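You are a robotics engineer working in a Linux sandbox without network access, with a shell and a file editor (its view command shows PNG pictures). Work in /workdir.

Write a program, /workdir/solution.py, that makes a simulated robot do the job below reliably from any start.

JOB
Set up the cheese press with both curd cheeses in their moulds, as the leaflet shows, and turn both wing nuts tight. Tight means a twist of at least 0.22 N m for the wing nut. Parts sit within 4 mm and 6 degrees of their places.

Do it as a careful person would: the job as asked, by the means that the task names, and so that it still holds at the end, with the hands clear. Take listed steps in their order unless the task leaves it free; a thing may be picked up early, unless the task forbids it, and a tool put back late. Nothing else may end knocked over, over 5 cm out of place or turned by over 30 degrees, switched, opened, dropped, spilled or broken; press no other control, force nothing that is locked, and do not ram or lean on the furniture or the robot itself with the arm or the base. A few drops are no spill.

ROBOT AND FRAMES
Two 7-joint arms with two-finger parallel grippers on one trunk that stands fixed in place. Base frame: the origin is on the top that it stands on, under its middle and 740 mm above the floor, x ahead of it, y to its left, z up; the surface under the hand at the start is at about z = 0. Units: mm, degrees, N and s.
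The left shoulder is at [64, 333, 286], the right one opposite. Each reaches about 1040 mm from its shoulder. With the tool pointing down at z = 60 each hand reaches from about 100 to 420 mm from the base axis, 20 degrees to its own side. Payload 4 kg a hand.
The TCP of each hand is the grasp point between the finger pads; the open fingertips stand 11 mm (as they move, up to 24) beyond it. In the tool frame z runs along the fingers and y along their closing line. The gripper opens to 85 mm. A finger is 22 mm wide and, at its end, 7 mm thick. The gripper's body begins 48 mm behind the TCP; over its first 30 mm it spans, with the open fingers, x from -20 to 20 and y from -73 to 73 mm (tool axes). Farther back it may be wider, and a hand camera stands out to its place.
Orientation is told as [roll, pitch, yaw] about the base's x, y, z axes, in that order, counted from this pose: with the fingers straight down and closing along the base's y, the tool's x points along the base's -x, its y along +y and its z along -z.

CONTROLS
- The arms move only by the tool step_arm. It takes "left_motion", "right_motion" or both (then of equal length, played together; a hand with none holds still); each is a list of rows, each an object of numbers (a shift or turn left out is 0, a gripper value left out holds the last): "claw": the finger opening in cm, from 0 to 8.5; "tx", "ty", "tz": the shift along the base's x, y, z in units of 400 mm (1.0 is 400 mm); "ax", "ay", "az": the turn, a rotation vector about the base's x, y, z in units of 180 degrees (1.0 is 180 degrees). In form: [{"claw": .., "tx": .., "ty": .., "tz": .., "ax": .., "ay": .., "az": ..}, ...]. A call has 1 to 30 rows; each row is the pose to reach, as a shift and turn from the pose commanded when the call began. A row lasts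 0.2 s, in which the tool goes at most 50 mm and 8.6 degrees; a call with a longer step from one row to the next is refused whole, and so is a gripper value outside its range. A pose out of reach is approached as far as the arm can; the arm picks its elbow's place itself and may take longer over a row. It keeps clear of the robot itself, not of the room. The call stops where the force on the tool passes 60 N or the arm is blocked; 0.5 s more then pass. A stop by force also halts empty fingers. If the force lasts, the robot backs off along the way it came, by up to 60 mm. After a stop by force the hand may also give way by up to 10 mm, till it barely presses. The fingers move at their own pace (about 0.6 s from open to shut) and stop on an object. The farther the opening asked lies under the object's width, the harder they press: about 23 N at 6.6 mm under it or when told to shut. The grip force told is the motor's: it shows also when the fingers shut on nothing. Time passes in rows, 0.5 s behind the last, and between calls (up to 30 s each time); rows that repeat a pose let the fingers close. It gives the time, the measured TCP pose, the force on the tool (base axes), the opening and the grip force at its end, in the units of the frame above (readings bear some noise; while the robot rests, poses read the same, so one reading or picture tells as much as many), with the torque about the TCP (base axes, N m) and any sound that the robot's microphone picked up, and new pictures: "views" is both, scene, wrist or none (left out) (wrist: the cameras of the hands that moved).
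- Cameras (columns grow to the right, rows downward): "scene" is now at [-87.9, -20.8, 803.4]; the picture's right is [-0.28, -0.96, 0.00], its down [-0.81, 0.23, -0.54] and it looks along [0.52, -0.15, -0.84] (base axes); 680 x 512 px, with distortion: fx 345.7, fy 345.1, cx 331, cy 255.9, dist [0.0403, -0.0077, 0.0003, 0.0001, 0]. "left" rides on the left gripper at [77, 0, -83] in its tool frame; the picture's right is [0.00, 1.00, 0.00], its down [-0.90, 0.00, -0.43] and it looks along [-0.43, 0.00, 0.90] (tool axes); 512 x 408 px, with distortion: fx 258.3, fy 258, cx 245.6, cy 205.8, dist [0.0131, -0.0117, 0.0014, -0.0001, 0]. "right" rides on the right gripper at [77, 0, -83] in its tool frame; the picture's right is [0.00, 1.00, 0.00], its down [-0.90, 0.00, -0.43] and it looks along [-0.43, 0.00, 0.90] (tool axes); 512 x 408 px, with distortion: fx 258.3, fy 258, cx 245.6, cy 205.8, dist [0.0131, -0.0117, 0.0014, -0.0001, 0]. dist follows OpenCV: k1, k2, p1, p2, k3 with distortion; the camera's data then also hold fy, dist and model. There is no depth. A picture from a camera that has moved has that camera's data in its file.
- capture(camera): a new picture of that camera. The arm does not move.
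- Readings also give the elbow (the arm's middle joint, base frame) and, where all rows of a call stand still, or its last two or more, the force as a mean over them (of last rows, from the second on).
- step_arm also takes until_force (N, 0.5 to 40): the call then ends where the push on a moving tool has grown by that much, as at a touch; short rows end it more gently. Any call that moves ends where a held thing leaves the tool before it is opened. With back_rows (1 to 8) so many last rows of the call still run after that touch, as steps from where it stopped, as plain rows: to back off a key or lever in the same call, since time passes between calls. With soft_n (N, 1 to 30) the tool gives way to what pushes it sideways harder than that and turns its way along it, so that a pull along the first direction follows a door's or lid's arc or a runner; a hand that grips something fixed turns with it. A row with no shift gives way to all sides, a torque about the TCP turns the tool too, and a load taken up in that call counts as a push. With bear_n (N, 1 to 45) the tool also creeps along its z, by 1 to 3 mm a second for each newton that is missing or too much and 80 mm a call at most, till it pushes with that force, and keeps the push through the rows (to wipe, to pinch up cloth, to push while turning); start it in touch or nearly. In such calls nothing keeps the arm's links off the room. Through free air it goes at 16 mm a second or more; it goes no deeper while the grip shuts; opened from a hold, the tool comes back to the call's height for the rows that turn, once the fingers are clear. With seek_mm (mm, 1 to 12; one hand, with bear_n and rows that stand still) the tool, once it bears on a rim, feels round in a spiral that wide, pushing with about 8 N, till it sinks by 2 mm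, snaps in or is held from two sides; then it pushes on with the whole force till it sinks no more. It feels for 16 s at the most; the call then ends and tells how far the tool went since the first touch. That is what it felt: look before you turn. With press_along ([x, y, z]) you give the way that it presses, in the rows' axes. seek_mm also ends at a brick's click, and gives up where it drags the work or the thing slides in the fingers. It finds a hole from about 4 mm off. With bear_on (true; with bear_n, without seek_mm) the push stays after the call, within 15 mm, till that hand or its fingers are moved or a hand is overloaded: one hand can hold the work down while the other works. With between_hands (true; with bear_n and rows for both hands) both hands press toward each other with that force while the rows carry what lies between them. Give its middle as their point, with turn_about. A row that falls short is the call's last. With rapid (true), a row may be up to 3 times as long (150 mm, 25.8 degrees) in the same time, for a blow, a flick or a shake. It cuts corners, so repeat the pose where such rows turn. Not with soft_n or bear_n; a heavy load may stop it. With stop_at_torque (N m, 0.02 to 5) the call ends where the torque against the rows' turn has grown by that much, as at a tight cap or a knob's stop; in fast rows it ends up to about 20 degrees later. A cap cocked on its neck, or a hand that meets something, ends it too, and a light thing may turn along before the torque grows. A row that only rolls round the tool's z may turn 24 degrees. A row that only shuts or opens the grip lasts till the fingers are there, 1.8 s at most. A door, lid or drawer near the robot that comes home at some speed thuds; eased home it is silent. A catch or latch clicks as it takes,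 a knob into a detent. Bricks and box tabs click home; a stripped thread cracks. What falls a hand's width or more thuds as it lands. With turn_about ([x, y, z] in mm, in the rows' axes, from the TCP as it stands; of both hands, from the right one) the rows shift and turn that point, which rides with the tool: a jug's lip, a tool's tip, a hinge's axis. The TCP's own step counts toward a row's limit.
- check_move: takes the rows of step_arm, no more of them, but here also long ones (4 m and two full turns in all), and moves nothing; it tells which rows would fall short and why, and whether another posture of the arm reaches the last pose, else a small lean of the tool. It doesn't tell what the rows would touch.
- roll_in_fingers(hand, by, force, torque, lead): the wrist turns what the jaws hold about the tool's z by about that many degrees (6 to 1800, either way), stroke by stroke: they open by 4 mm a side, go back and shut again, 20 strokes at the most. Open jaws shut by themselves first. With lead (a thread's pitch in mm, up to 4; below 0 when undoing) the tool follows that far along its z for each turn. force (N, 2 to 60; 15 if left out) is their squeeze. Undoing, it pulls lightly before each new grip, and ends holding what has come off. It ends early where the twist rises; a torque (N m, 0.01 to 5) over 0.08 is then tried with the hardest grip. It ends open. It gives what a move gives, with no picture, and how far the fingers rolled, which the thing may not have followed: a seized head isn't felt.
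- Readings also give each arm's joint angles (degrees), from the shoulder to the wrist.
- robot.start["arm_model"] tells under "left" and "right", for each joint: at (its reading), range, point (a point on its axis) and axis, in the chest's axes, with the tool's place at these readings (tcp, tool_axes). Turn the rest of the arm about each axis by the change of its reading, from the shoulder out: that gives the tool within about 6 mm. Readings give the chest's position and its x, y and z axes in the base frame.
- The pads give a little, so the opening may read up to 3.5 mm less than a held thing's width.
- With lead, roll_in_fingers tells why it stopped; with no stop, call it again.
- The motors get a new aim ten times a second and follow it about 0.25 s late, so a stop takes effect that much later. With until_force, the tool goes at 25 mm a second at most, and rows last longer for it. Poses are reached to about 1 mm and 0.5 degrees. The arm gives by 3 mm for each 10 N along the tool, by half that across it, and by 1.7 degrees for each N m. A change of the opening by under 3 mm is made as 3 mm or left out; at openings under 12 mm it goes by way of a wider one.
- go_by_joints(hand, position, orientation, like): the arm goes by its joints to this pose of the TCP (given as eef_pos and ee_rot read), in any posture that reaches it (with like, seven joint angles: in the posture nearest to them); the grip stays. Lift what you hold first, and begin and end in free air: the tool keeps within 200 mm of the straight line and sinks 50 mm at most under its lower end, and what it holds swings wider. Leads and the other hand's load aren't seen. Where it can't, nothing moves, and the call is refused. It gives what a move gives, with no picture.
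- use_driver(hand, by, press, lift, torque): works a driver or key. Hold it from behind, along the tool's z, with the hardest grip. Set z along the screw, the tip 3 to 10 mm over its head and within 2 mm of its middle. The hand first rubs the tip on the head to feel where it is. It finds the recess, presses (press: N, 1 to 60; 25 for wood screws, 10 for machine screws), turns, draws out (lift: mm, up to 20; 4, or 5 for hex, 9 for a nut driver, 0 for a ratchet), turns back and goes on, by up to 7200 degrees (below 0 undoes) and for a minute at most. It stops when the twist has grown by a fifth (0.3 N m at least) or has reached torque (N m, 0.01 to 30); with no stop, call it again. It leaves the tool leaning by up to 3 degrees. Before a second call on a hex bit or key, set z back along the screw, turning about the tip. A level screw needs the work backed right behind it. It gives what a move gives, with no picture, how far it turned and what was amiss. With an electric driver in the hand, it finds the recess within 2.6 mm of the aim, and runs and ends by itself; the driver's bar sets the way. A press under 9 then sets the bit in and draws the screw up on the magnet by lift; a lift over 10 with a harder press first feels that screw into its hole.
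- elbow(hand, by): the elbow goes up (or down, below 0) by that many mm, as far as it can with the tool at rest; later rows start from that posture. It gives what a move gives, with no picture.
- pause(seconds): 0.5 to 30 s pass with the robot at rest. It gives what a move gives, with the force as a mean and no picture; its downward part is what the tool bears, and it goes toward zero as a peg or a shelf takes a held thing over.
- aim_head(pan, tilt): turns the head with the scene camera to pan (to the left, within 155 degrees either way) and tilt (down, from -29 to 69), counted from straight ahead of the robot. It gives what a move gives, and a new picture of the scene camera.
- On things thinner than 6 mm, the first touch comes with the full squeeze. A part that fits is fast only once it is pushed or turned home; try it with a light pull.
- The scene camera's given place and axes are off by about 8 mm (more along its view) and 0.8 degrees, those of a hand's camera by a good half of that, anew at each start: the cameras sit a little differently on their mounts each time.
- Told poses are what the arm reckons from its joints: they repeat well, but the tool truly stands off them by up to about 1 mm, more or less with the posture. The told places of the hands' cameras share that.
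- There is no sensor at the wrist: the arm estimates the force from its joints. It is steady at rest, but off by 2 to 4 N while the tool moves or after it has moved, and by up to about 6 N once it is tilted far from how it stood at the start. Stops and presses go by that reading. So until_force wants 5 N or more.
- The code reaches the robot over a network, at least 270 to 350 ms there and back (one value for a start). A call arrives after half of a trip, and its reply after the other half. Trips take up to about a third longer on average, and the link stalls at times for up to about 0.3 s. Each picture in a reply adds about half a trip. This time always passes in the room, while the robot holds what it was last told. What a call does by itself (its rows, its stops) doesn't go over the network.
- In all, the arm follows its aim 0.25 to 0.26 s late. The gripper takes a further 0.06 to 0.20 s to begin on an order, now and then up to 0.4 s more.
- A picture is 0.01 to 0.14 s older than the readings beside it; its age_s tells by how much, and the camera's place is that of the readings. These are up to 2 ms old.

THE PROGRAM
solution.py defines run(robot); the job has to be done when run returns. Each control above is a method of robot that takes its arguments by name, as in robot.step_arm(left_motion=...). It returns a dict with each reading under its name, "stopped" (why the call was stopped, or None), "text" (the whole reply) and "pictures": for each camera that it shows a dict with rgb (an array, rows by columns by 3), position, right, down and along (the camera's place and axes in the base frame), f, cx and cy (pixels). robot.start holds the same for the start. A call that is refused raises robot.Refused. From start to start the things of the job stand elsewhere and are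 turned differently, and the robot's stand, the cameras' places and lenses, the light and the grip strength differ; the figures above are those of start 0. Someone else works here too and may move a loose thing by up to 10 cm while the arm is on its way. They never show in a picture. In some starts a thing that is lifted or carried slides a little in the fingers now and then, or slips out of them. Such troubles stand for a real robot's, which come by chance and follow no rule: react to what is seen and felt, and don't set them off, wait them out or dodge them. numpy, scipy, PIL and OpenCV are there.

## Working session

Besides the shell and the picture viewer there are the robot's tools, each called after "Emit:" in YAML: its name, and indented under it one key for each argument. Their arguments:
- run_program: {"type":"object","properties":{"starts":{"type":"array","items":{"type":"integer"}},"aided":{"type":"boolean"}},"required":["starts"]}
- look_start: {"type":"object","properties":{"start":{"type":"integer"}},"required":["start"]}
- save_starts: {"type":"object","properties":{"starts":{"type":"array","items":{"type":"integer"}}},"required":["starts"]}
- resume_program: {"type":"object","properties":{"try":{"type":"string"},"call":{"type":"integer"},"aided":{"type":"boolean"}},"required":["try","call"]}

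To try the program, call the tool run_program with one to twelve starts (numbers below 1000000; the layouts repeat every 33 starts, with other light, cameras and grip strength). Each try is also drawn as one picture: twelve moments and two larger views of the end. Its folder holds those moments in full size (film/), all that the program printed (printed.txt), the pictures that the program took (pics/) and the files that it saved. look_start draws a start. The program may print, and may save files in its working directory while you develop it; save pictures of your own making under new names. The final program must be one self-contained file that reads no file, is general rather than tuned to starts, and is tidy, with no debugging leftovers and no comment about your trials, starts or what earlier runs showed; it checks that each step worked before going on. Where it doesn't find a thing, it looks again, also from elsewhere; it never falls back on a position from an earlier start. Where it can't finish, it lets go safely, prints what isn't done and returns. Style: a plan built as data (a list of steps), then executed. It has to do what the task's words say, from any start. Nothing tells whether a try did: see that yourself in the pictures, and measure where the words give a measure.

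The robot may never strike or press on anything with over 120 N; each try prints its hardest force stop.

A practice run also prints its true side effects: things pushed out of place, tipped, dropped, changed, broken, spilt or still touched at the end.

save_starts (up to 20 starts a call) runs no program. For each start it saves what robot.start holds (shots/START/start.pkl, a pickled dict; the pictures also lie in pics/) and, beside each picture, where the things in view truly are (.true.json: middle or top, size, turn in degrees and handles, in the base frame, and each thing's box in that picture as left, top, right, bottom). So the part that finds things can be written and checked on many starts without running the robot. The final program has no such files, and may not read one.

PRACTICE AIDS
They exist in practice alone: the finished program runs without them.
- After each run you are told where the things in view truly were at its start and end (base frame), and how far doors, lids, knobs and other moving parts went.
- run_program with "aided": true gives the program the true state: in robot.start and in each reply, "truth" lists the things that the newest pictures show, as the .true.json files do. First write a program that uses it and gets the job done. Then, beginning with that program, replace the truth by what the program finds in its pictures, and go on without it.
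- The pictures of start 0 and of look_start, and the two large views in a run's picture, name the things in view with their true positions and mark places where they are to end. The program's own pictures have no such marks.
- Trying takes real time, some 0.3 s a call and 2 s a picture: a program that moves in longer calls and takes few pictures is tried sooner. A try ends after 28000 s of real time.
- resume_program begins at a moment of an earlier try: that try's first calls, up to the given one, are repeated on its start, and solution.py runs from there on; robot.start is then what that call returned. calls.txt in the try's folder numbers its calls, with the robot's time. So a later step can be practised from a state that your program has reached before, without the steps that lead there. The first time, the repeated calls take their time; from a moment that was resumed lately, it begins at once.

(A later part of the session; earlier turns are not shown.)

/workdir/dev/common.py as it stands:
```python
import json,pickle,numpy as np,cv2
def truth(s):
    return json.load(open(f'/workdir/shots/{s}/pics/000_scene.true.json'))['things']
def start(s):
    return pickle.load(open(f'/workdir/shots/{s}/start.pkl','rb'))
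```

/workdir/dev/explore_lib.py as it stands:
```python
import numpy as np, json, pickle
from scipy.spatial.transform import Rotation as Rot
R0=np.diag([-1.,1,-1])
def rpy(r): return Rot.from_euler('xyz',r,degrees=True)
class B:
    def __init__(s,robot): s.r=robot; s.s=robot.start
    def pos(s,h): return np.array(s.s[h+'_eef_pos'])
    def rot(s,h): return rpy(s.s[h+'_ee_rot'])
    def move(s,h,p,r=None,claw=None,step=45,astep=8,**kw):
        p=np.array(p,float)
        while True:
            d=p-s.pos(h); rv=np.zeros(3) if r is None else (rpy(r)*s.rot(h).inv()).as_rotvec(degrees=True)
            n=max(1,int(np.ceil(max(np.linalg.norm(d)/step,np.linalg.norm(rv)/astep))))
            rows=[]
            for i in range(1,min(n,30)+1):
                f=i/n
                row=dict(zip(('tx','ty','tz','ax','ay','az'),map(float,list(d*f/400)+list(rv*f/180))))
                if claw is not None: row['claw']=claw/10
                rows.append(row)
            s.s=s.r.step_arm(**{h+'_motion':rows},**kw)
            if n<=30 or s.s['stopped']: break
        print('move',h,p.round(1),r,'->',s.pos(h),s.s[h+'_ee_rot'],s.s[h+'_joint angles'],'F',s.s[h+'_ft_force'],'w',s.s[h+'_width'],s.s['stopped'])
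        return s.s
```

View /workdir/v/a.png

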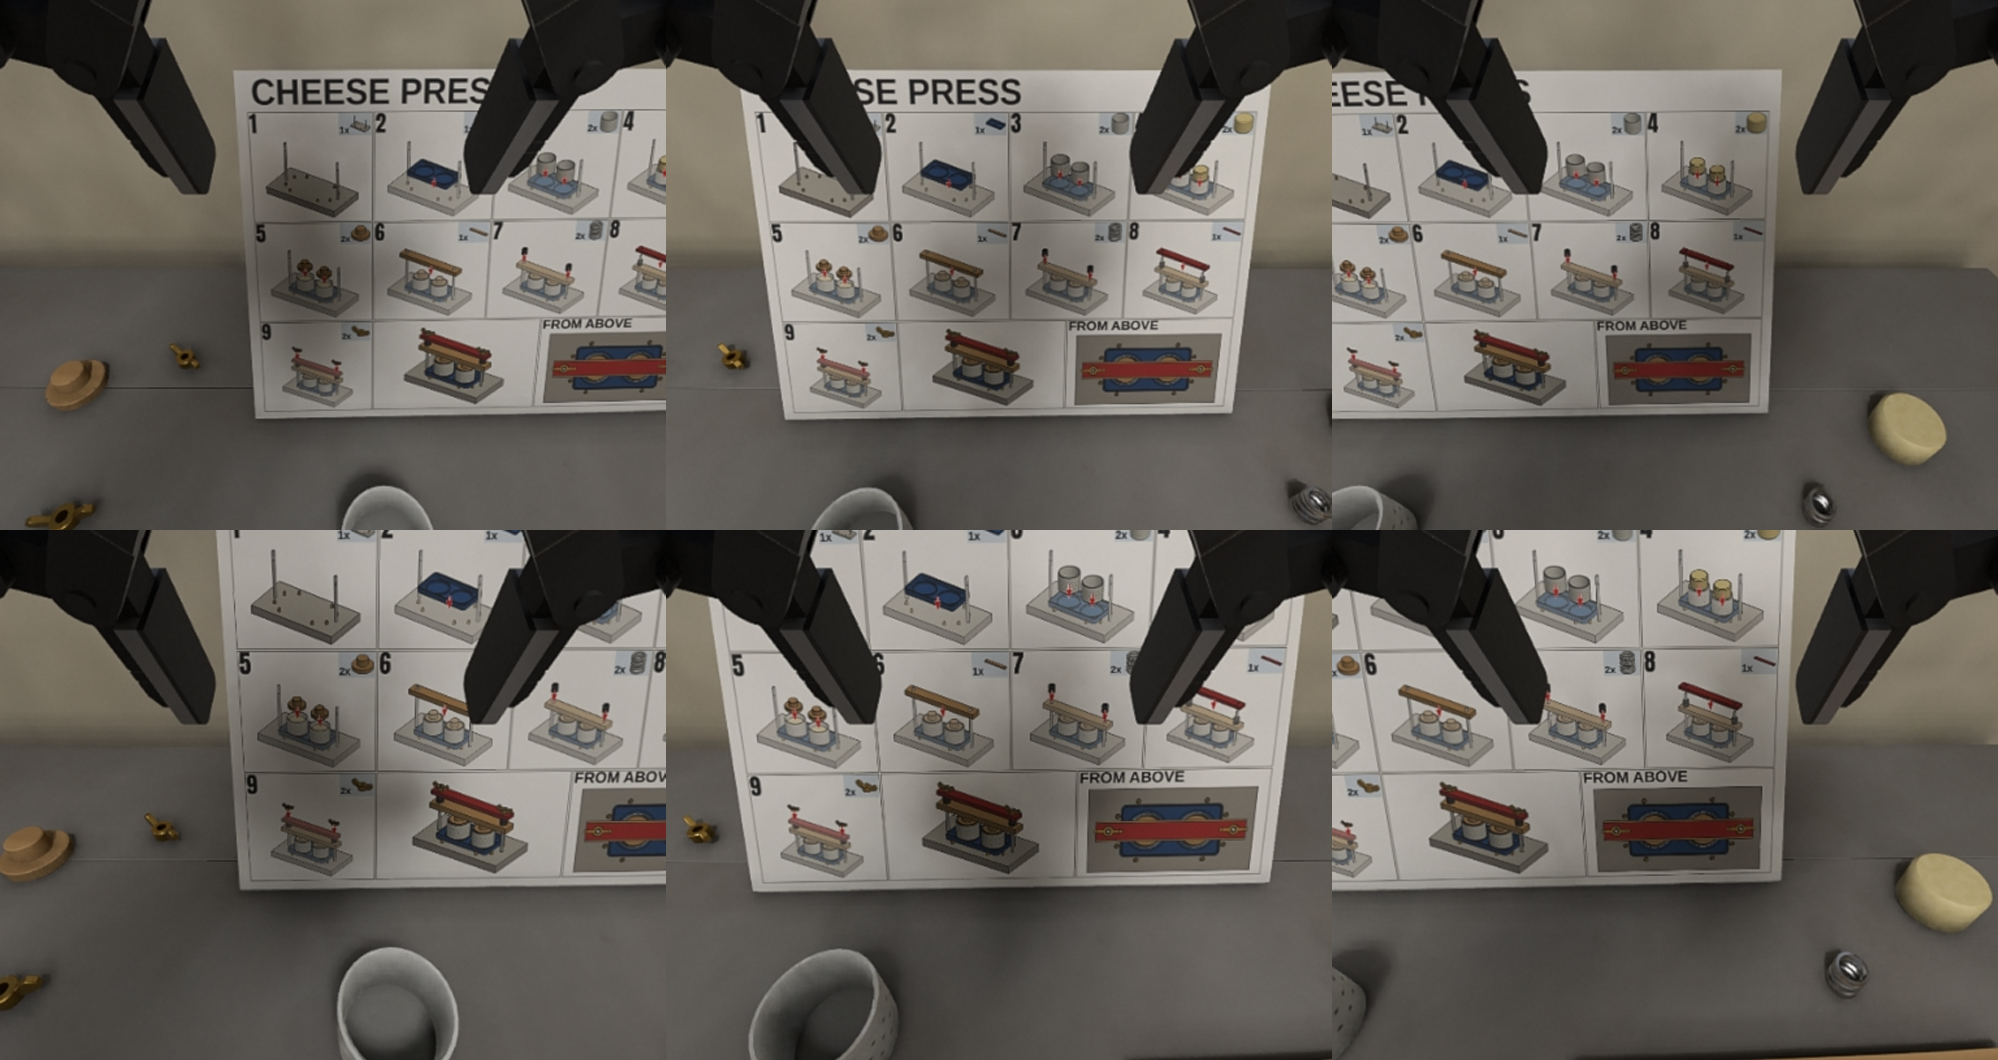

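```bash
cd /workdir && cat dev/explore_lib.py > solution.py; cat >> solution.py <<'E'
def look(b,h,tgt,dist,tilt,yaw,tag):
    # tilt: extra pitch of tool (negative looks more forward)
    R=rpy([0,tilt,yaw]).as_matrix()@R0
    cam=np.array(tgt)-dist*(R@np.array([-0.43,0,0.903]))
    tcp=cam-R@np.array([77,0,-83.])
    p=b.pos(h)
    if np.linalg.norm((tcp-p)[:2])>120:
        b.move(h,[p[0],p[1],max(p[2],230)]); b.move(h,[tcp[0],tcp[1],max(tcp[2],230)],[0,tilt,yaw])
    b.move(h,tcp,[0,tilt,yaw])
    r=b.r.capture(camera=h)
    LOG.append((tag,r['pictures'][h],b.s[h+'_eef_pos'],b.s[h+'_ee_rot']))
LOG=[]
def run(robot):
    b=B(robot)
    print(robot.start['truth'][0])
    b.move('right',[400,-400,300])
    b.move('left',[400,200,300],[0,0,60])
    for tag,p,d in (('tray',[409,259,9],200),('mould',[566,226,24],170),('follower',[352,480,14],150),('nut',[549,360,9],135)):
        look(b,'left',p,d,25,60,tag)
        look(b,'left',p,d+10,0,60,tag)
        look(b,'left',p,d+40,-35,60 if tag!='nut' else 10,tag)
    b.move('left',[400,350,300],[0,0,60])
    b.move('right',[400,-400,300],[0,0,0])
    for tag,p,d in (('spring',[430,-420,12],135),('cheese',[542,-198,17],160),('redbar',[604,-290,6],150)):
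        look(b,'right',p,d,25,0,tag)
        look(b,'right',p,d+10,0,0,tag)
        look(b,'right',p,d+40,-35,0,tag)
    look(b,'right',[497,1,20],330,25,0,'base')
    look(b,'right',[497,1,20],330,0,0,'base')
    look(b,'right',[506,-104,150],140,25,0,'post')
    look(b,'right',[506,-104,150],150,0,0,'post')
    look(b,'right',[506,-104,140],170,-45,0,'post')
    look(b,'right',[497,0,90],300,-45,0,'post')
    pickle.dump(LOG,open('log.pkl','wb'))
E
```

```text
(no output)
```

Emit:
run_program:
  starts: [1]
  aided: true

```text
start 1: the program ran to its end; ended at 111 s after 74 calls; force stops 0; side effects: none; picture: runs/004_start1/film.png
truly, at the start (base frame, mm): cheese press base middle [497.0, 1.0, 80.0], turned 95.0 degrees; whey tray middle [409.0, 259.0, 9.0], turned -88.0 degrees; wooden press bar middle [234.0, -42.0, 8.0], turned 108.0 degrees; red top bar middle [594.0, -386.0, 6.0], turned 84.0 degrees; cheese mould middle [226.0, 335.0, 24.0], turned 51.0 degrees; curd cheese middle [542.0, -198.0, 17.0], turned -112.0 degrees; wooden follower middle [306.0, 241.0, 14.0], turned 31.0 degrees; press spring middle [459.0, -516.0, 12.0], turned -177.0 degrees; cheese mould middle [566.0, 226.0, 24.0], turned 60.0 degrees; curd cheese middle [400.0, -278.0, 27.0], turned -50.0 degrees; wooden follower middle [352.0, 480.0, 14.0], turned -55.0 degrees; press spring middle [430.0, -420.0, 12.0], turned -14.0 degrees; wing nut middle [549.0, 360.0, 9.0], turned -86.0 degrees; wing nut middle [352.0, 54.0, 9.0], turned 25.0 degrees; curd board middle [425.0, -281.0, 5.0], turned -94.0 degrees; cheese press leaflet middle [737.0, -14.0, 133.0], turned -91.0 degrees
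truly, at the end (base frame, mm): cheese press base middle [475.0, -28.0, 80.0], turned 95.0 degrees; whey tray middle [409.0, 259.0, 9.0], turned -88.0 degrees; wooden press bar middle [234.0, -42.0, 8.0], turned 108.0 degrees; red top bar middle [594.0, -386.0, 6.0], turned 84.0 degrees; cheese mould middle [226.0, 335.0, 24.0], turned 51.0 degrees; curd cheese middle [542.0, -198.0, 17.0], turned -112.0 degrees; wooden follower middle [306.0, 241.0, 14.0], turned 31.0 degrees; cheese mould middle [566.0, 226.0, 24.0], turned 60.0 degrees; wooden follower middle [352.0, 480.0, 14.0], turned -55.0 degrees; wing nut middle [549.0, 360.0, 9.0], turned -86.0 degrees; wing nut middle [352.0, 54.0, 9.0], turned 25.0 degrees; curd board middle [425.0, -281.0, 5.0], turned -94.0 degrees; cheese press leaflet middle [737.0, -14.0, 133.0], turned -91.0 degrees
 -30.2, 22.2, 22.9, 118.0, 168.9] F [-0.2, -1.5, -2.8] w 85.3 None
move right [ 637.5 -290.    48.3] [0, 25, 0] -> [ 636.9 -290.9   48.1] [0.0, 24.9, 0.1] [-2.9, 75.7, -28.6, 30.0, 23.6, 102.2, 168.8] F [-1.1, 0.8, -0.9] w 85.3 None
move right [ 612.2 -290.    67.5] [0, 0, 0] -> [ 612.4 -290.1   67.8] [0.0, -0.3, -0.3] [-14.1, 52.2, -34.2, 80.9, 32.2, 56.6, 152.2] F [-0.1, 1.1, -1.7] w 85.3 None
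move right [ 549.3 -290.    75.9] [0, -35, 0] -> [ 549.4 -289.9   74.8] [0.0, -34.5, 0.2] [36.4, 39.5, 40.8, 132.1, 43.6, -27.6, 123.3] F [1.4, 0.7, -1.5] w 85.3 None
move right [ 549.4 -289.9  230. ] None -> [ 549.  -290.2  230.2] [-0.1, -34.5, 0.2] [-17.5, 13.9, -29.3, 120.1, 42.9, 17.6, 133.3] F [1.9, 0.2, -0.6] w 85.3 None
move right [529.    1.  242.3] [0, 25, 0] -> [528.1   1.2 241.6] [0.1, 24.4, 0.1] [26.0, 62.1, -17.3, 21.8, 0.9, 117.0, 143.3] F [-1.9, -0.8, -2.1] w 85.3 None
move right [529.    1.  242.3] [0, 25, 0] -> [528.4   0.7 241.6] [0.1, 24.3, 0.0] [26.0, 62.1, -17.4, 21.9, 1.0, 116.9, 143.3] F [-1.9, -1.0, -2.0] w 85.3 None
move right [432.1   1.  235. ] [0, 0, 0] -> [431.9   1.2 235.5] [0.0, 0.2, -0.1] [31.0, 30.2, -17.1, 80.8, 8.9, 70.4, 131.0] F [0.2, -0.3, -2.6] w 85.3 None
move right [431.9   1.2 235.5] None -> [432.1   1.  235.1] [0.0, 0.4, -0.1] [30.9, 30.4, -17.1, 80.6, 8.8, 70.6, 131.2] F [0.2, -0.1, -2.7] w 85.3 None
move right [ 539.6 -104.   230. ] [0, 25, 0] -> [ 539.4 -104.5  229.9] [0.3, 24.9, 0.1] [14.6, 54.4, -17.7, 41.4, 2.9, 107.9, 152.5] F [-1.1, 1.6, -2.7] w 85.3 None
move right [ 539.6 -104.   182.3] [0, 25, 0] -> [ 539.4 -103.8  182.8] [-0.4, 25.0, -0.2] [14.3, 56.1, -17.7, 46.6, 3.8, 101.4, 152.6] F [-2.0, 0.7, -0.1] w 85.3 None
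move right [ 518.5 -104.   202.5] [0, 0, 0] -> [ 517.8 -104.2  201.9] [0.3, -0.1, 0.4] [16.5, 33.2, -15.7, 82.2, 9.2, 65.6, 146.9] F [0.5, 0.2, -1.7] w 85.3 None
move right [ 458.9 -104.   192.6] [0, -45, 0] -> [ 459.9 -103.8  192.7] [-0.2, -45.0, 0.0] [69.1, 19.2, 22.2, 132.1, 93.0, 26.0, 43.9] F [1.2, -0.5, -1.1] w 85.3 None
move right [ 459.9 -103.8  230. ] None -> [ 459.8 -103.9  230.4] [-0.1, -45.0, -0.1] [69.0, 13.2, 21.1, 129.0, 77.7, 28.8, 62.3] F [1.6, -0.3, -2.4] w 85.3 None
move right [327.4   0.  230. ] [0, -45, 0] -> [327.9   0.4 230.9] [-0.2, -45.0, -0.1] [87.0, 17.7, 7.0, 121.2, 59.4, 51.2, 56.1] F [2.2, -0.3, -2.4] w 85.3 None
move right [327.4   0.  186.1] [0, -45, 0] -> [327.7  -0.9 185.8] [0.5, -45.1, -0.1] [87.6, 23.2, 7.9, 125.4, 66.9, 45.6, 44.6] F [0.9, -1.3, -0.3] w 85.3 None
```

```bash
cd /workdir/runs/004_start1 && ls; cat > /workdir/dev/mont.py <<'E'
import cv2,numpy as np
def mont(ims,cols,path,scale=1.0):
    ims=[cv2.resize(i,None,fx=scale,fy=scale,interpolation=cv2.INTER_CUBIC if scale>=1 else cv2.INTER_AREA) if scale!=1 else i for i in ims]
    h=max(i.shape[0] for i in ims); w=max(i.shape[1] for i in ims)
    rows=(len(ims)+cols-1)//cols
    out=np.zeros((rows*h,cols*w,3),np.uint8)
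    for k,i in enumerate(ims):
        out[k//cols*h:k//cols*h+i.shape[0],k%cols*w:k%cols*w+i.shape[1]]=i
    cv2.imwrite(path,out[:,:,::-1])
E
python3 -c "
import sys; sys.path.insert(0,'/workdir/dev')
from mont import *
import pickle
L=pickle.load(open('log.pkl','rb'))
print([l[0] for l in L])
mont([l[1]['rgb'][20:330,70:420] for l in L[:12]],3,'/workdir/v/a.png',1.5)
mont([l[1]['rgb'][100:310,130:360] for l in L[12:21]],3,'/workdir/v/b.png',2)
mont([l[1]['rgb'] for l in L[21:]],3,'/workdir/v/c.png',1.3)
"
```

```text
calls.txt
film
film.png
log.pkl
pics
printed.txt
solution.py
['tray', 'tray', 'tray', 'mould', 'mould', 'mould', 'follower', 'follower', 'follower', 'nut', 'nut', 'nut', 'spring', 'spring', 'spring', 'cheese', 'cheese', 'cheese', 'redbar', 'redbar', 'redbar', 'base', 'base', 'post', 'post', 'post', 'post']
```

View /workdir/v/a.png

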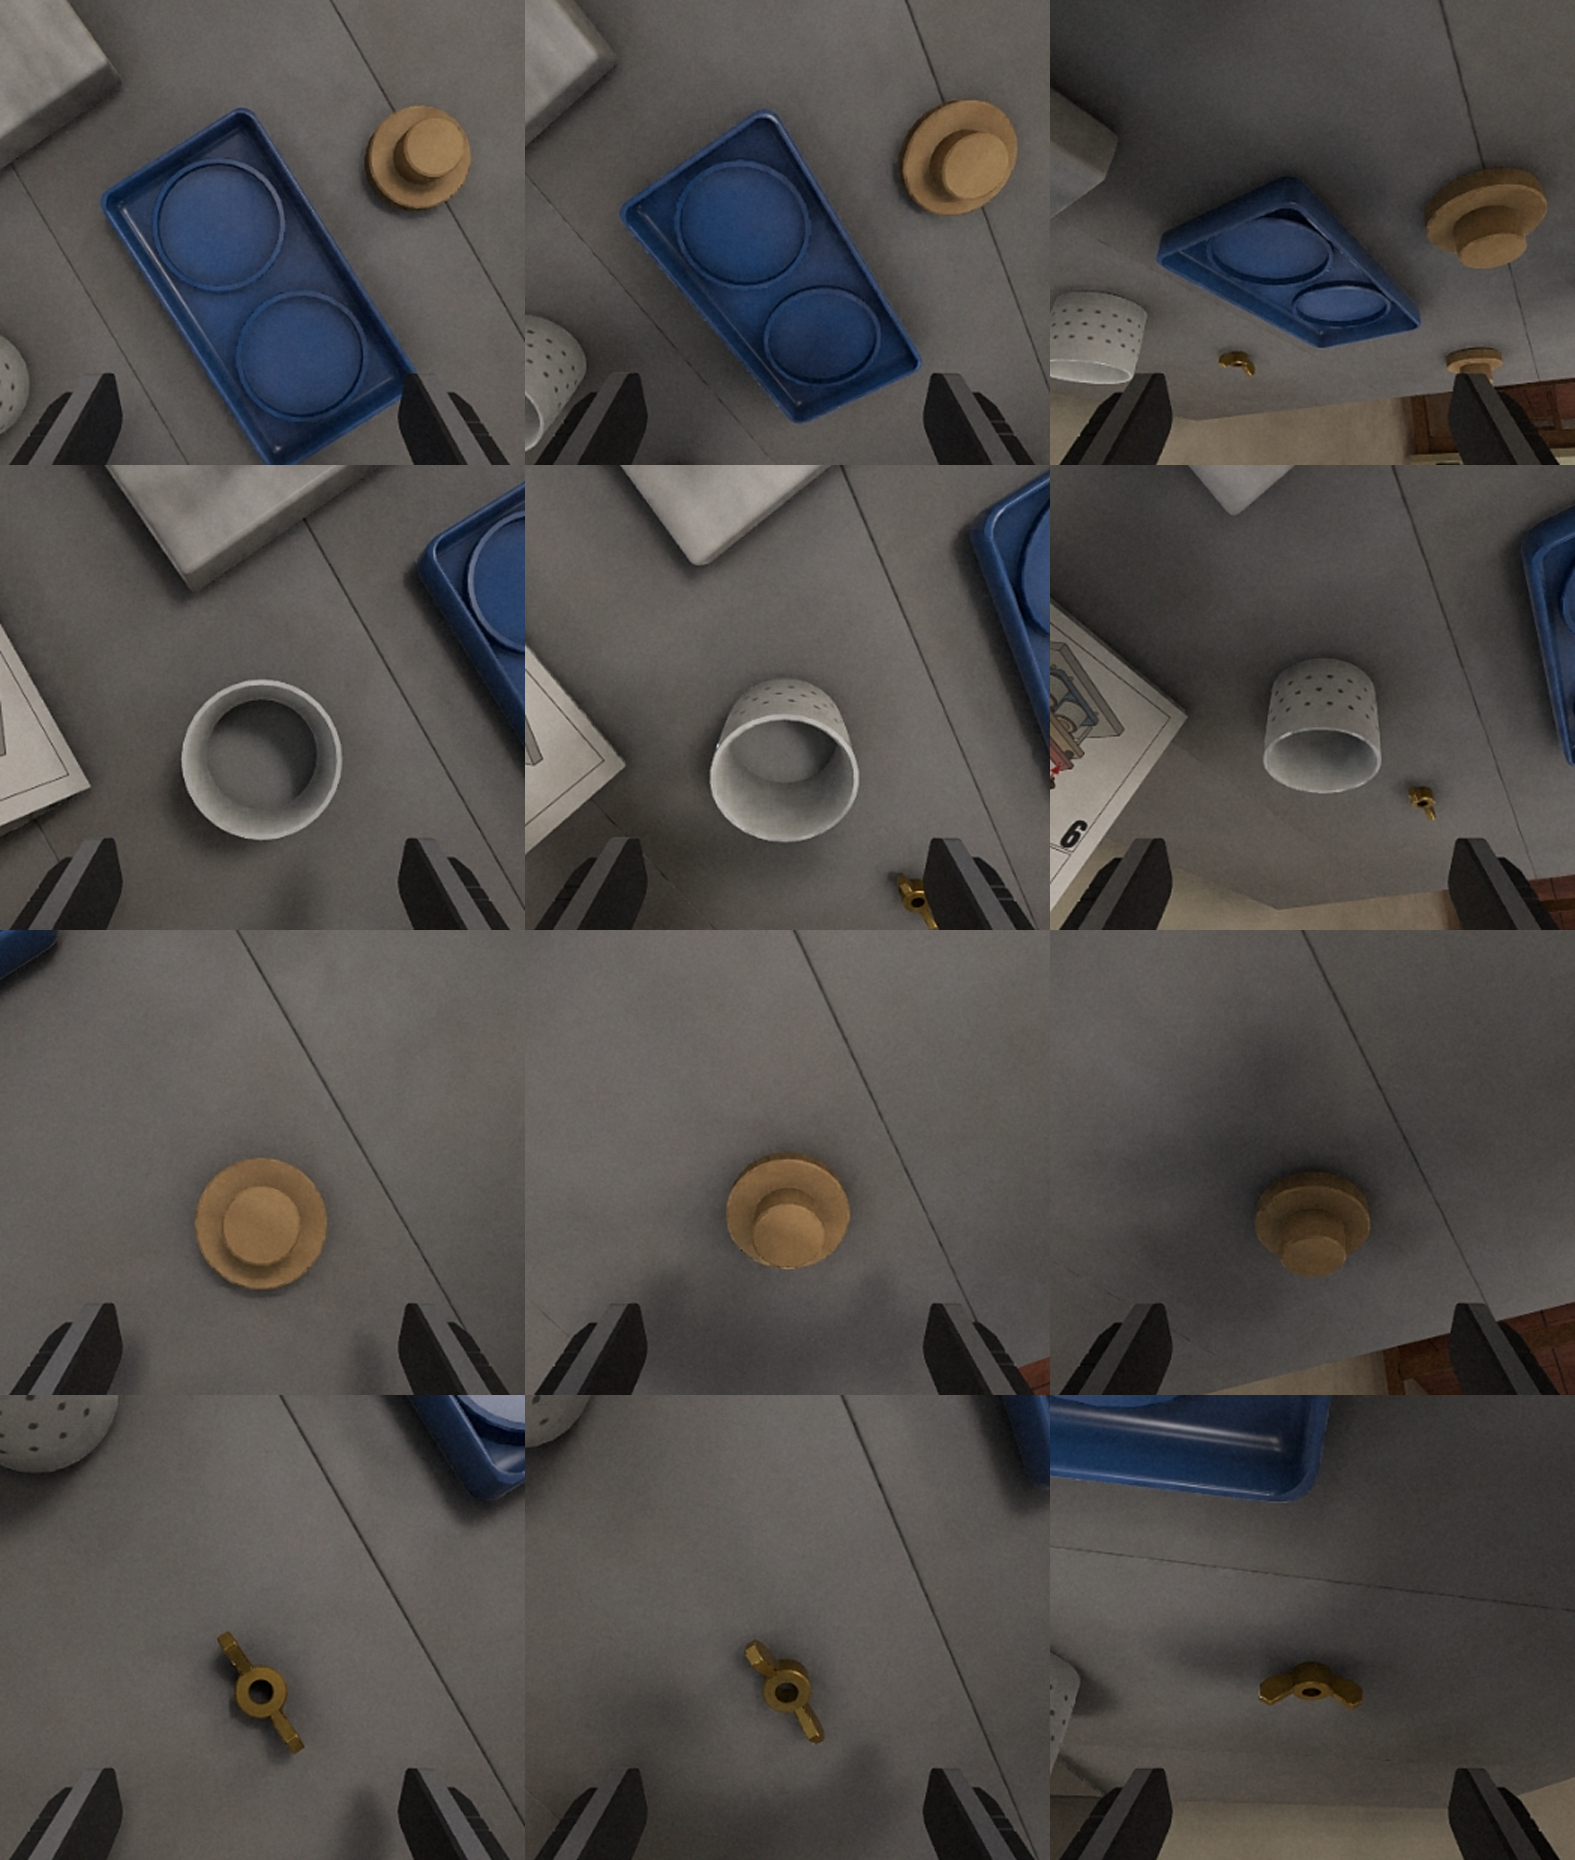

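View /workdir/v/b.png

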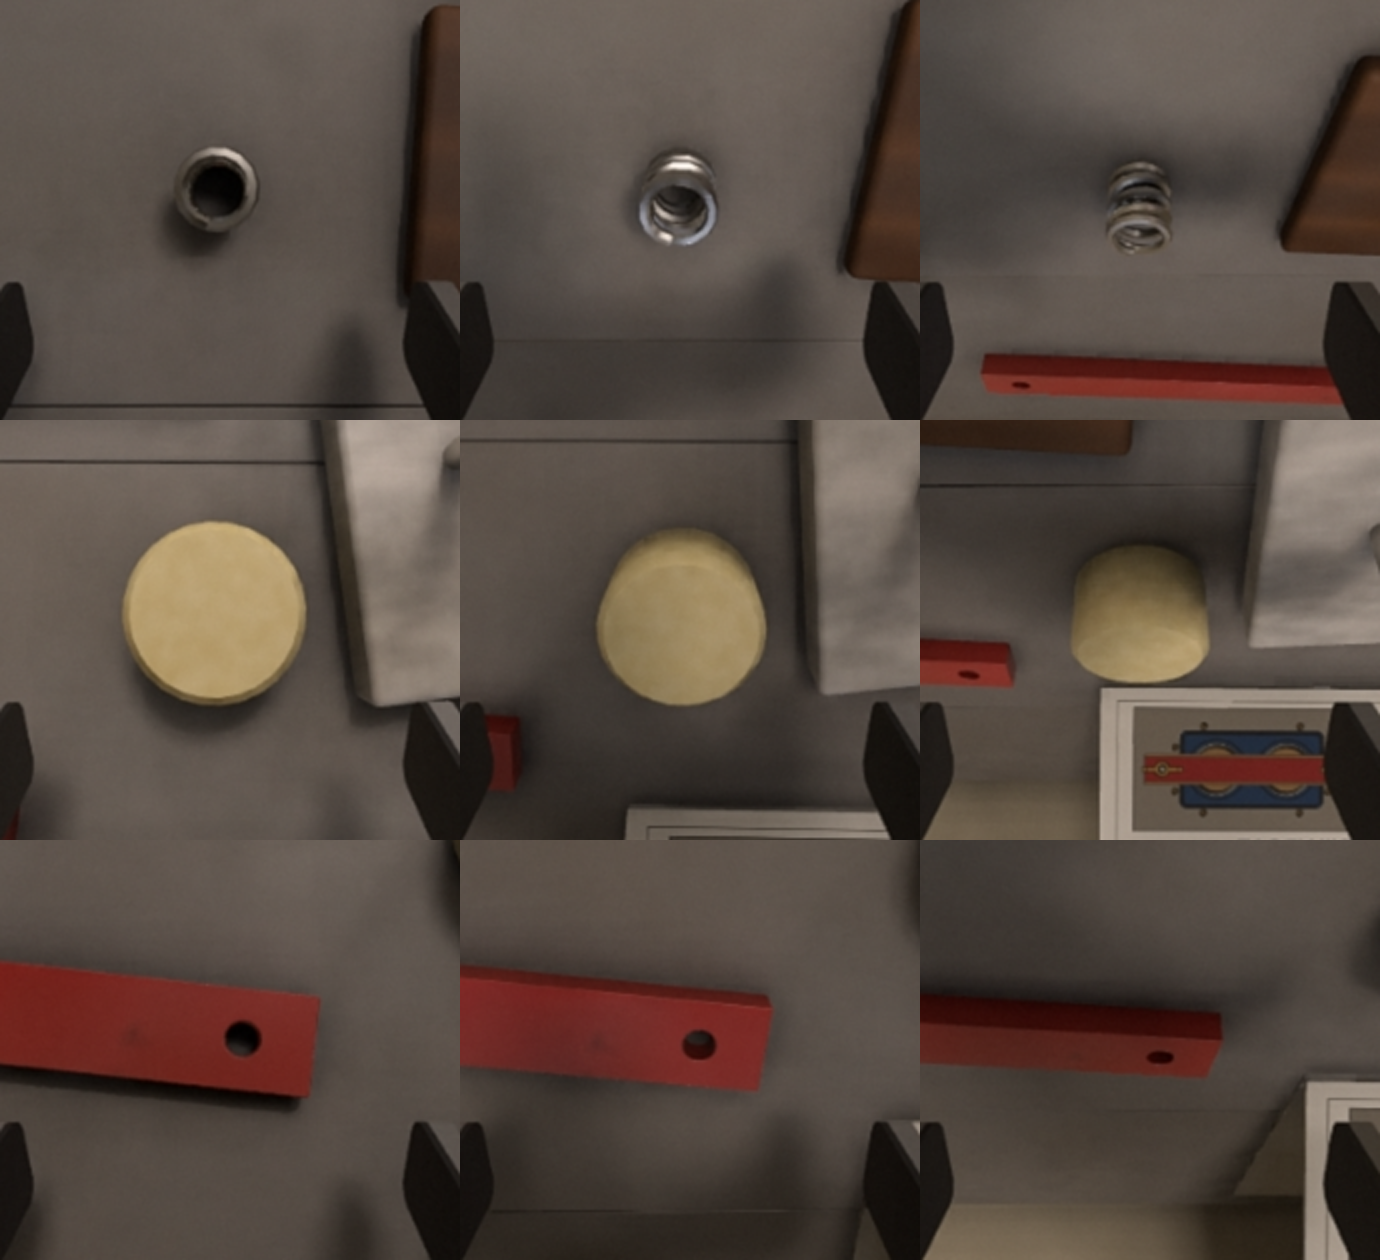

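View /workdir/v/c.png

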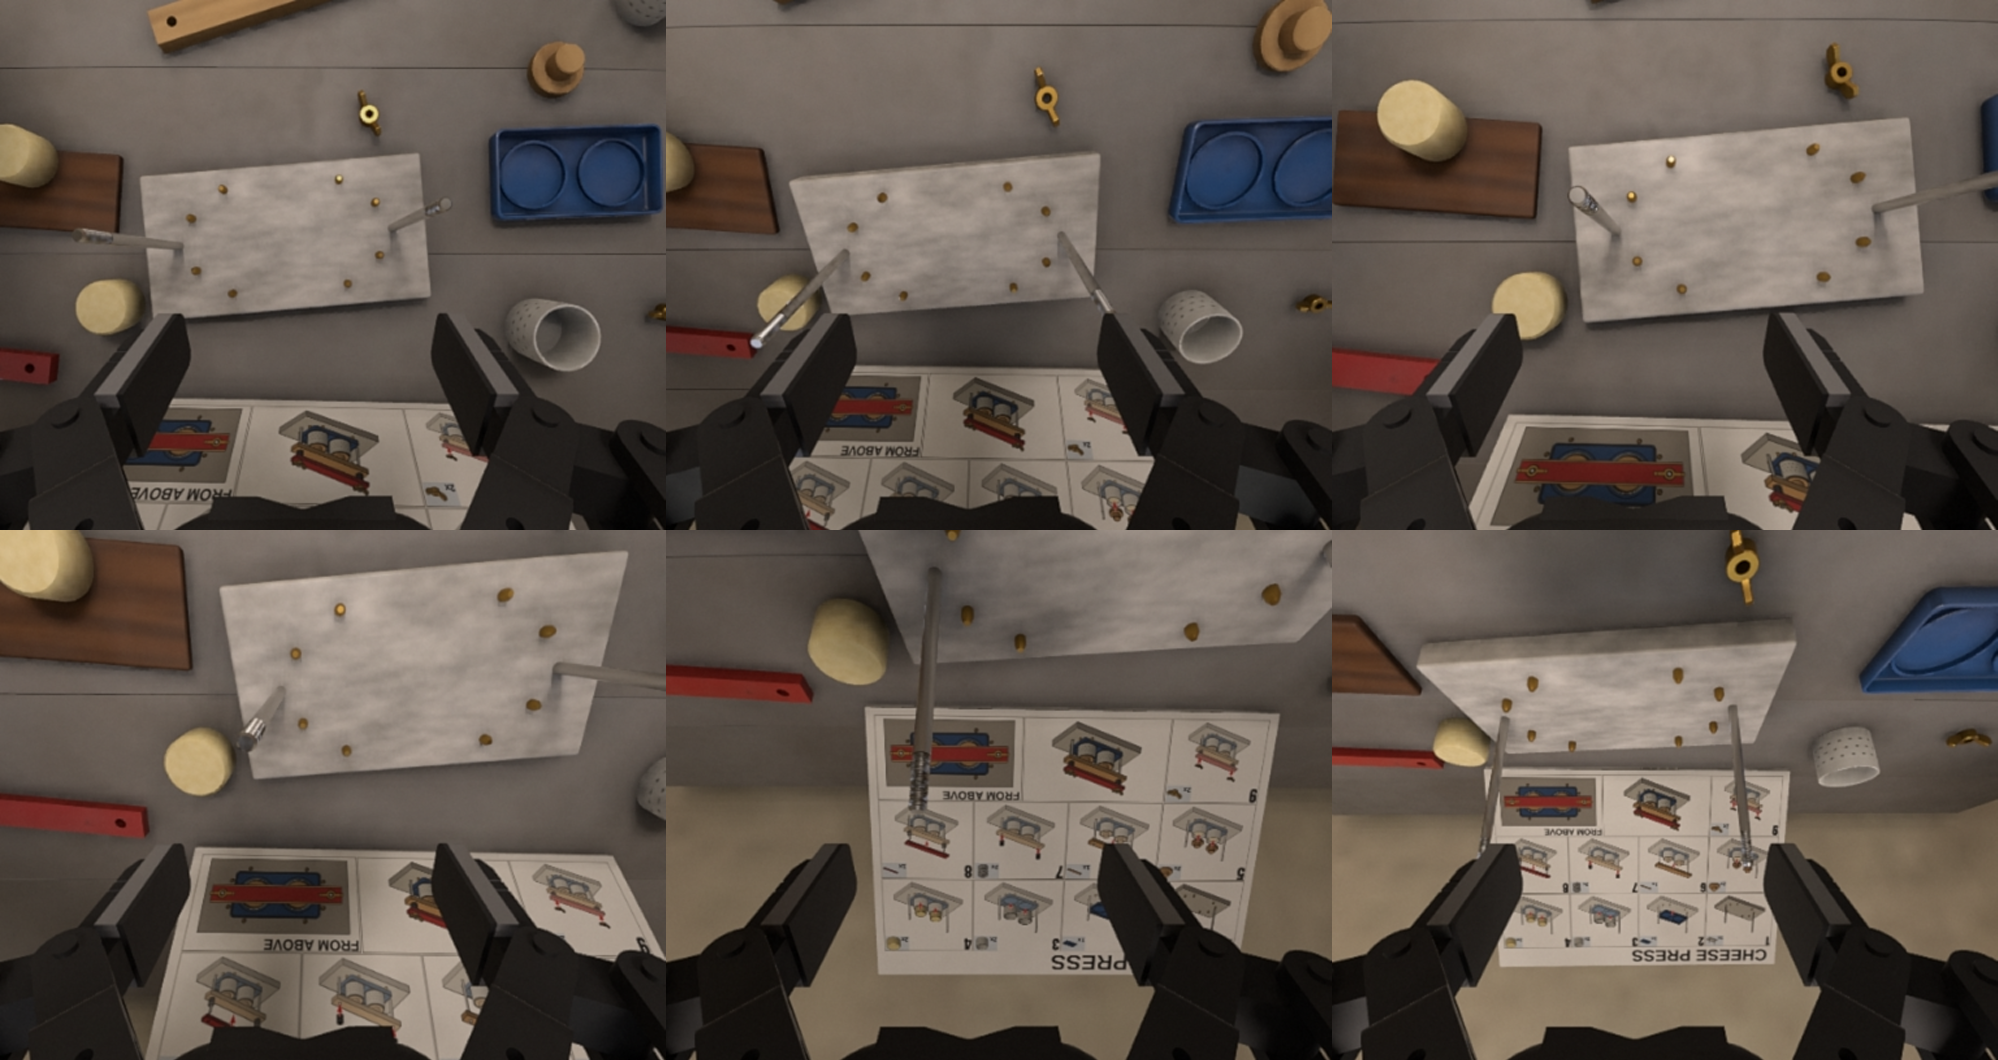

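```bash
cd /workdir/dev && python3 -c "
from common import *
from mont import *
mont([start(s)['pictures']['scene']['rgb'] for s in (11,13,14,16,24,31)],3,'../v/a.png')
for s in range(33):
    out=[]
    for t in truth(s):
        c=np.array(t['centre'][:2]); d=[np.linalg.norm(c-[60,y]) for y in (330,-330)]
        if 'leaflet' in t['name'] or 'board' in t['name']: continue
        if min(d)>690 or min(d)<220 or 'base' in t['name'] and max(d)>560: out.append('%s %d/%d'%(t['name'].split()[-1],*d))
    print(s,out)
"
```

```text
0 ['base 614/240', 'nut 711/748']
1 ['mould 166/685']
2 ['bar 548/191', 'bar 654/188', 'follower 810/1029', 'spring 569/108', 'follower 776/1070', 'spring 478/207', 'nut 704/889']
3 ['bar 553/192', 'bar 632/174', 'mould 718/808', 'spring 540/123']
4 ['cheese 665/199', 'follower 190/736', 'nut 156/629']
5 ['bar 550/195', 'cheese 657/219', 'cheese 449/211', 'nut 770/998']
6 ['tray 182/536', 'spring 628/154']
7 ['bar 680/142', 'spring 501/177', 'mould 811/906', 'nut 727/782']
8 ['spring 716/156']
9 ['follower 124/719', 'spring 645/90', 'follower 214/617', 'spring 712/113']
10 ['cheese 508/181', 'follower 122/577']
11 ['bar 620/140', 'mould 149/693', 'cheese 496/197', 'cheese 457/206', 'follower 698/866', 'spring 566/173']
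12 ['spring 674/211', 'spring 777/200']
13 ['tray 465/198', 'bar 872/716', 'follower 195/465']
14 ['bar 890/767', 'spring 869/696']
15 ['cheese 600/217']
16 ['base 621/489', 'bar 865/926', 'bar 869/985', 'mould 170/491', 'cheese 873/773', 'mould 156/627']
17 ['base 582/386', 'nut 183/549']
18 ['follower 166/706']
19 ['mould 174/653', 'cheese 796/214']
20 []
21 ['base 562/369']
22 ['base 593/362', 'nut 117/650']
23 ['bar 547/196', 'spring 778/175', 'follower 771/882', 'spring 585/80', 'nut 731/763']
24 ['bar 557/185', 'bar 654/203', 'spring 493/171', 'follower 714/938', 'spring 545/116', 'nut 738/843', 'nut 808/896']
25 ['base 579/371', 'nut 186/530']
26 ['bar 510/216', 'bar 583/219', 'spring 529/166', 'mould 763/884', 'spring 182/599']
27 ['cheese 722/172', 'follower 190/585']
28 ['follower 198/601']
29 ['bar 720/174', 'mould 696/802', 'follower 706/936']
30 ['cheese 621/171', 'follower 150/743']
31 ['spring 613/161', 'cheese 462/198', 'spring 525/142']
32 ['base 588/356', 'spring 768/162', 'cheese 623/193', 'spring 762/215']
```

View /workdir/v/a.png

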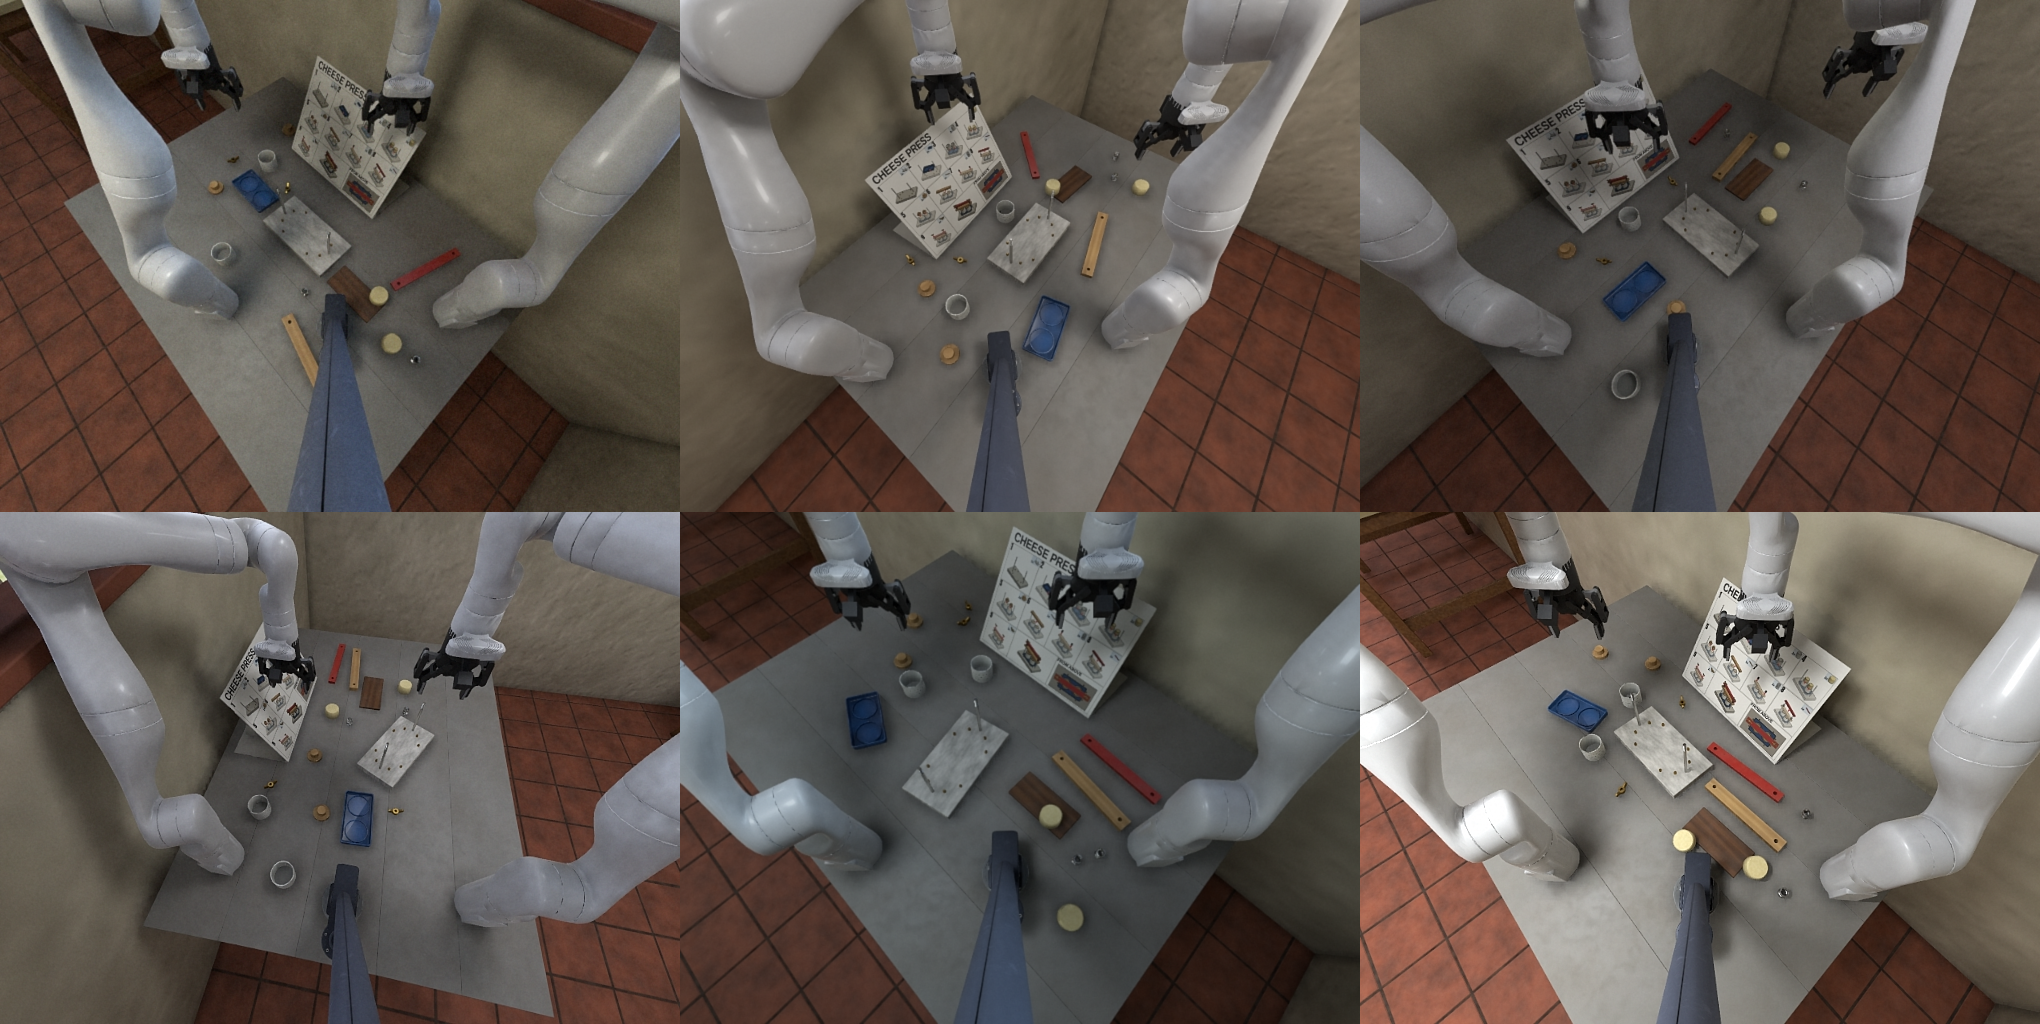

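```bash
cd /workdir/dev && cat > cam0.py <<'E'
import numpy as np,cv2
class Cam:
    def __init__(s,p):
        s.rgb=p['rgb']; s.o=np.array(p['position'],float); R=np.array([p['right'],p['down'],p['along']],float)
        u,_,vt=np.linalg.svd(R); s.R=u@vt
        s.K=np.array([[p['f'],0,p['cx']],[0,p['fy'],p['cy']],[0,0,1.]]); s.d=np.array(p['dist'],float)
    def proj(s,P):
        P=np.asarray(P,float); c=(P-s.o)@s.R.T; x,y=c[...,0]/c[...,2],c[...,1]/c[...,2]
        k1,k2,p1,p2,k3=s.d; r=x*x+y*y; g=1+r*(k1+r*(k2+r*k3))
        return np.stack([s.K[0,0]*(x*g+2*p1*x*y+p2*(r+2*x*x))+s.K[0,2],s.K[1,1]*(y*g+p1*(r+2*y*y)+2*p2*x*y)+s.K[1,2]],-1)
    def ray(s,uv):
        n=cv2.undistortPoints(np.asarray(uv,float).reshape(-1,1,2),s.K,s.d).reshape(-1,2)
        return np.c_[n,np.ones(len(n))]@s.R
    def hit(s,uv,z):
        r=s.ray(uv); return s.o+r*((z-s.o[2])/r[:,2])[:,None]
    def rect(s,c,z,half,ppm,yaw=0):
        hx,hy=(half,half) if np.isscalar(half) else half
        a=np.radians(yaw); X,Y=np.meshgrid(np.arange(-hx,hx,1/ppm),-np.arange(-hy,hy,1/ppm))
        P=np.stack([c[0]+X*np.cos(a)-Y*np.sin(a),c[1]+X*np.sin(a)+Y*np.cos(a),X*0+z],-1)
        m=s.proj(P).astype(np.float32)
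        return cv2.remap(s.rgb,m[...,0],m[...,1],cv2.INTER_CUBIC)
E
python3 -c "
from cam0 import *; from mont import *; from common import *
import pickle
for s in (0,1,2,13,16,19,27): st=start(s); print(st['head pan, tilt'],st['pictures']['scene']['position'],st['pictures']['scene']['f'],st['pictures']['left']['f'],st['pictures']['right']['f'],st['pictures']['left']['dist'])
L=pickle.load(open('../runs/004_start1/log.pkl','rb'))
C=[Cam(l[1]) for l in L]
from scipy.optimize import least_squares
from scipy.spatial.transform import Rotation as Rot
# pins
obs=[]
guess=np.array([[u,v] for u,v in ((-88,-25),(-88,25),(88,-25),(88,25),(-55,-50),(-55,50),(55,-50),(55,50))])
a=np.radians(95); Rz=np.array([[np.cos(a),-np.sin(a)],[np.sin(a),np.cos(a)]])
ims=[]
for k in (21,22,23,24,26):
    im=C[k].rect((475,-28),20,(150,85),2,95); ims.append(im)
ims.append(C[0].rect((409,259),3,(100,56),3,-88))
ims.append(C[0].rect((409,259),18,(100,56),3,-88))
ims.append(C[1].rect((409,259),18,(100,56),3,-88))
mont(ims,2,'../v/a.png',1.3)
"
```

```text
[-16.0, 57.5] [-87.9 -20.8 803.4] 345.7 258.3 258.3 [ 0.0131 -0.0117  0.0014 -0.0001  0.    ]
[-2.0, 58.3] [-86.   -2.6 802.5] 276.0 258.3 258.3 [ 0.0131 -0.0117  0.0014 -0.0001  0.    ]
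[-3.7, 62.9] [-92.1  -4.3 796.8] 326.7 258.3 258.3 [ 0.0131 -0.0117  0.0014 -0.0001  0.    ]
[-6.8, 61.6] [-90.8  -8.3 798.3] 281.7 258.3 258.3 [ 0.0131 -0.0117  0.0014 -0.0001  0.    ]
[10.5, 59.1] [-88.1  13.4 801.4] 278.0 258.3 258.3 [ 0.0131 -0.0117  0.0014 -0.0001  0.    ]
[1.0, 63.4] [-92.8   1.1 796.1] 279.7 258.3 258.3 [ 0.0131 -0.0117  0.0014 -0.0001  0.    ]
[-7.0, 68.8] [-100.8   -7.4  790.2] 301.7 258.3 258.3 [ 0.0131 -0.0117  0.0014 -0.0001  0.    ]
```

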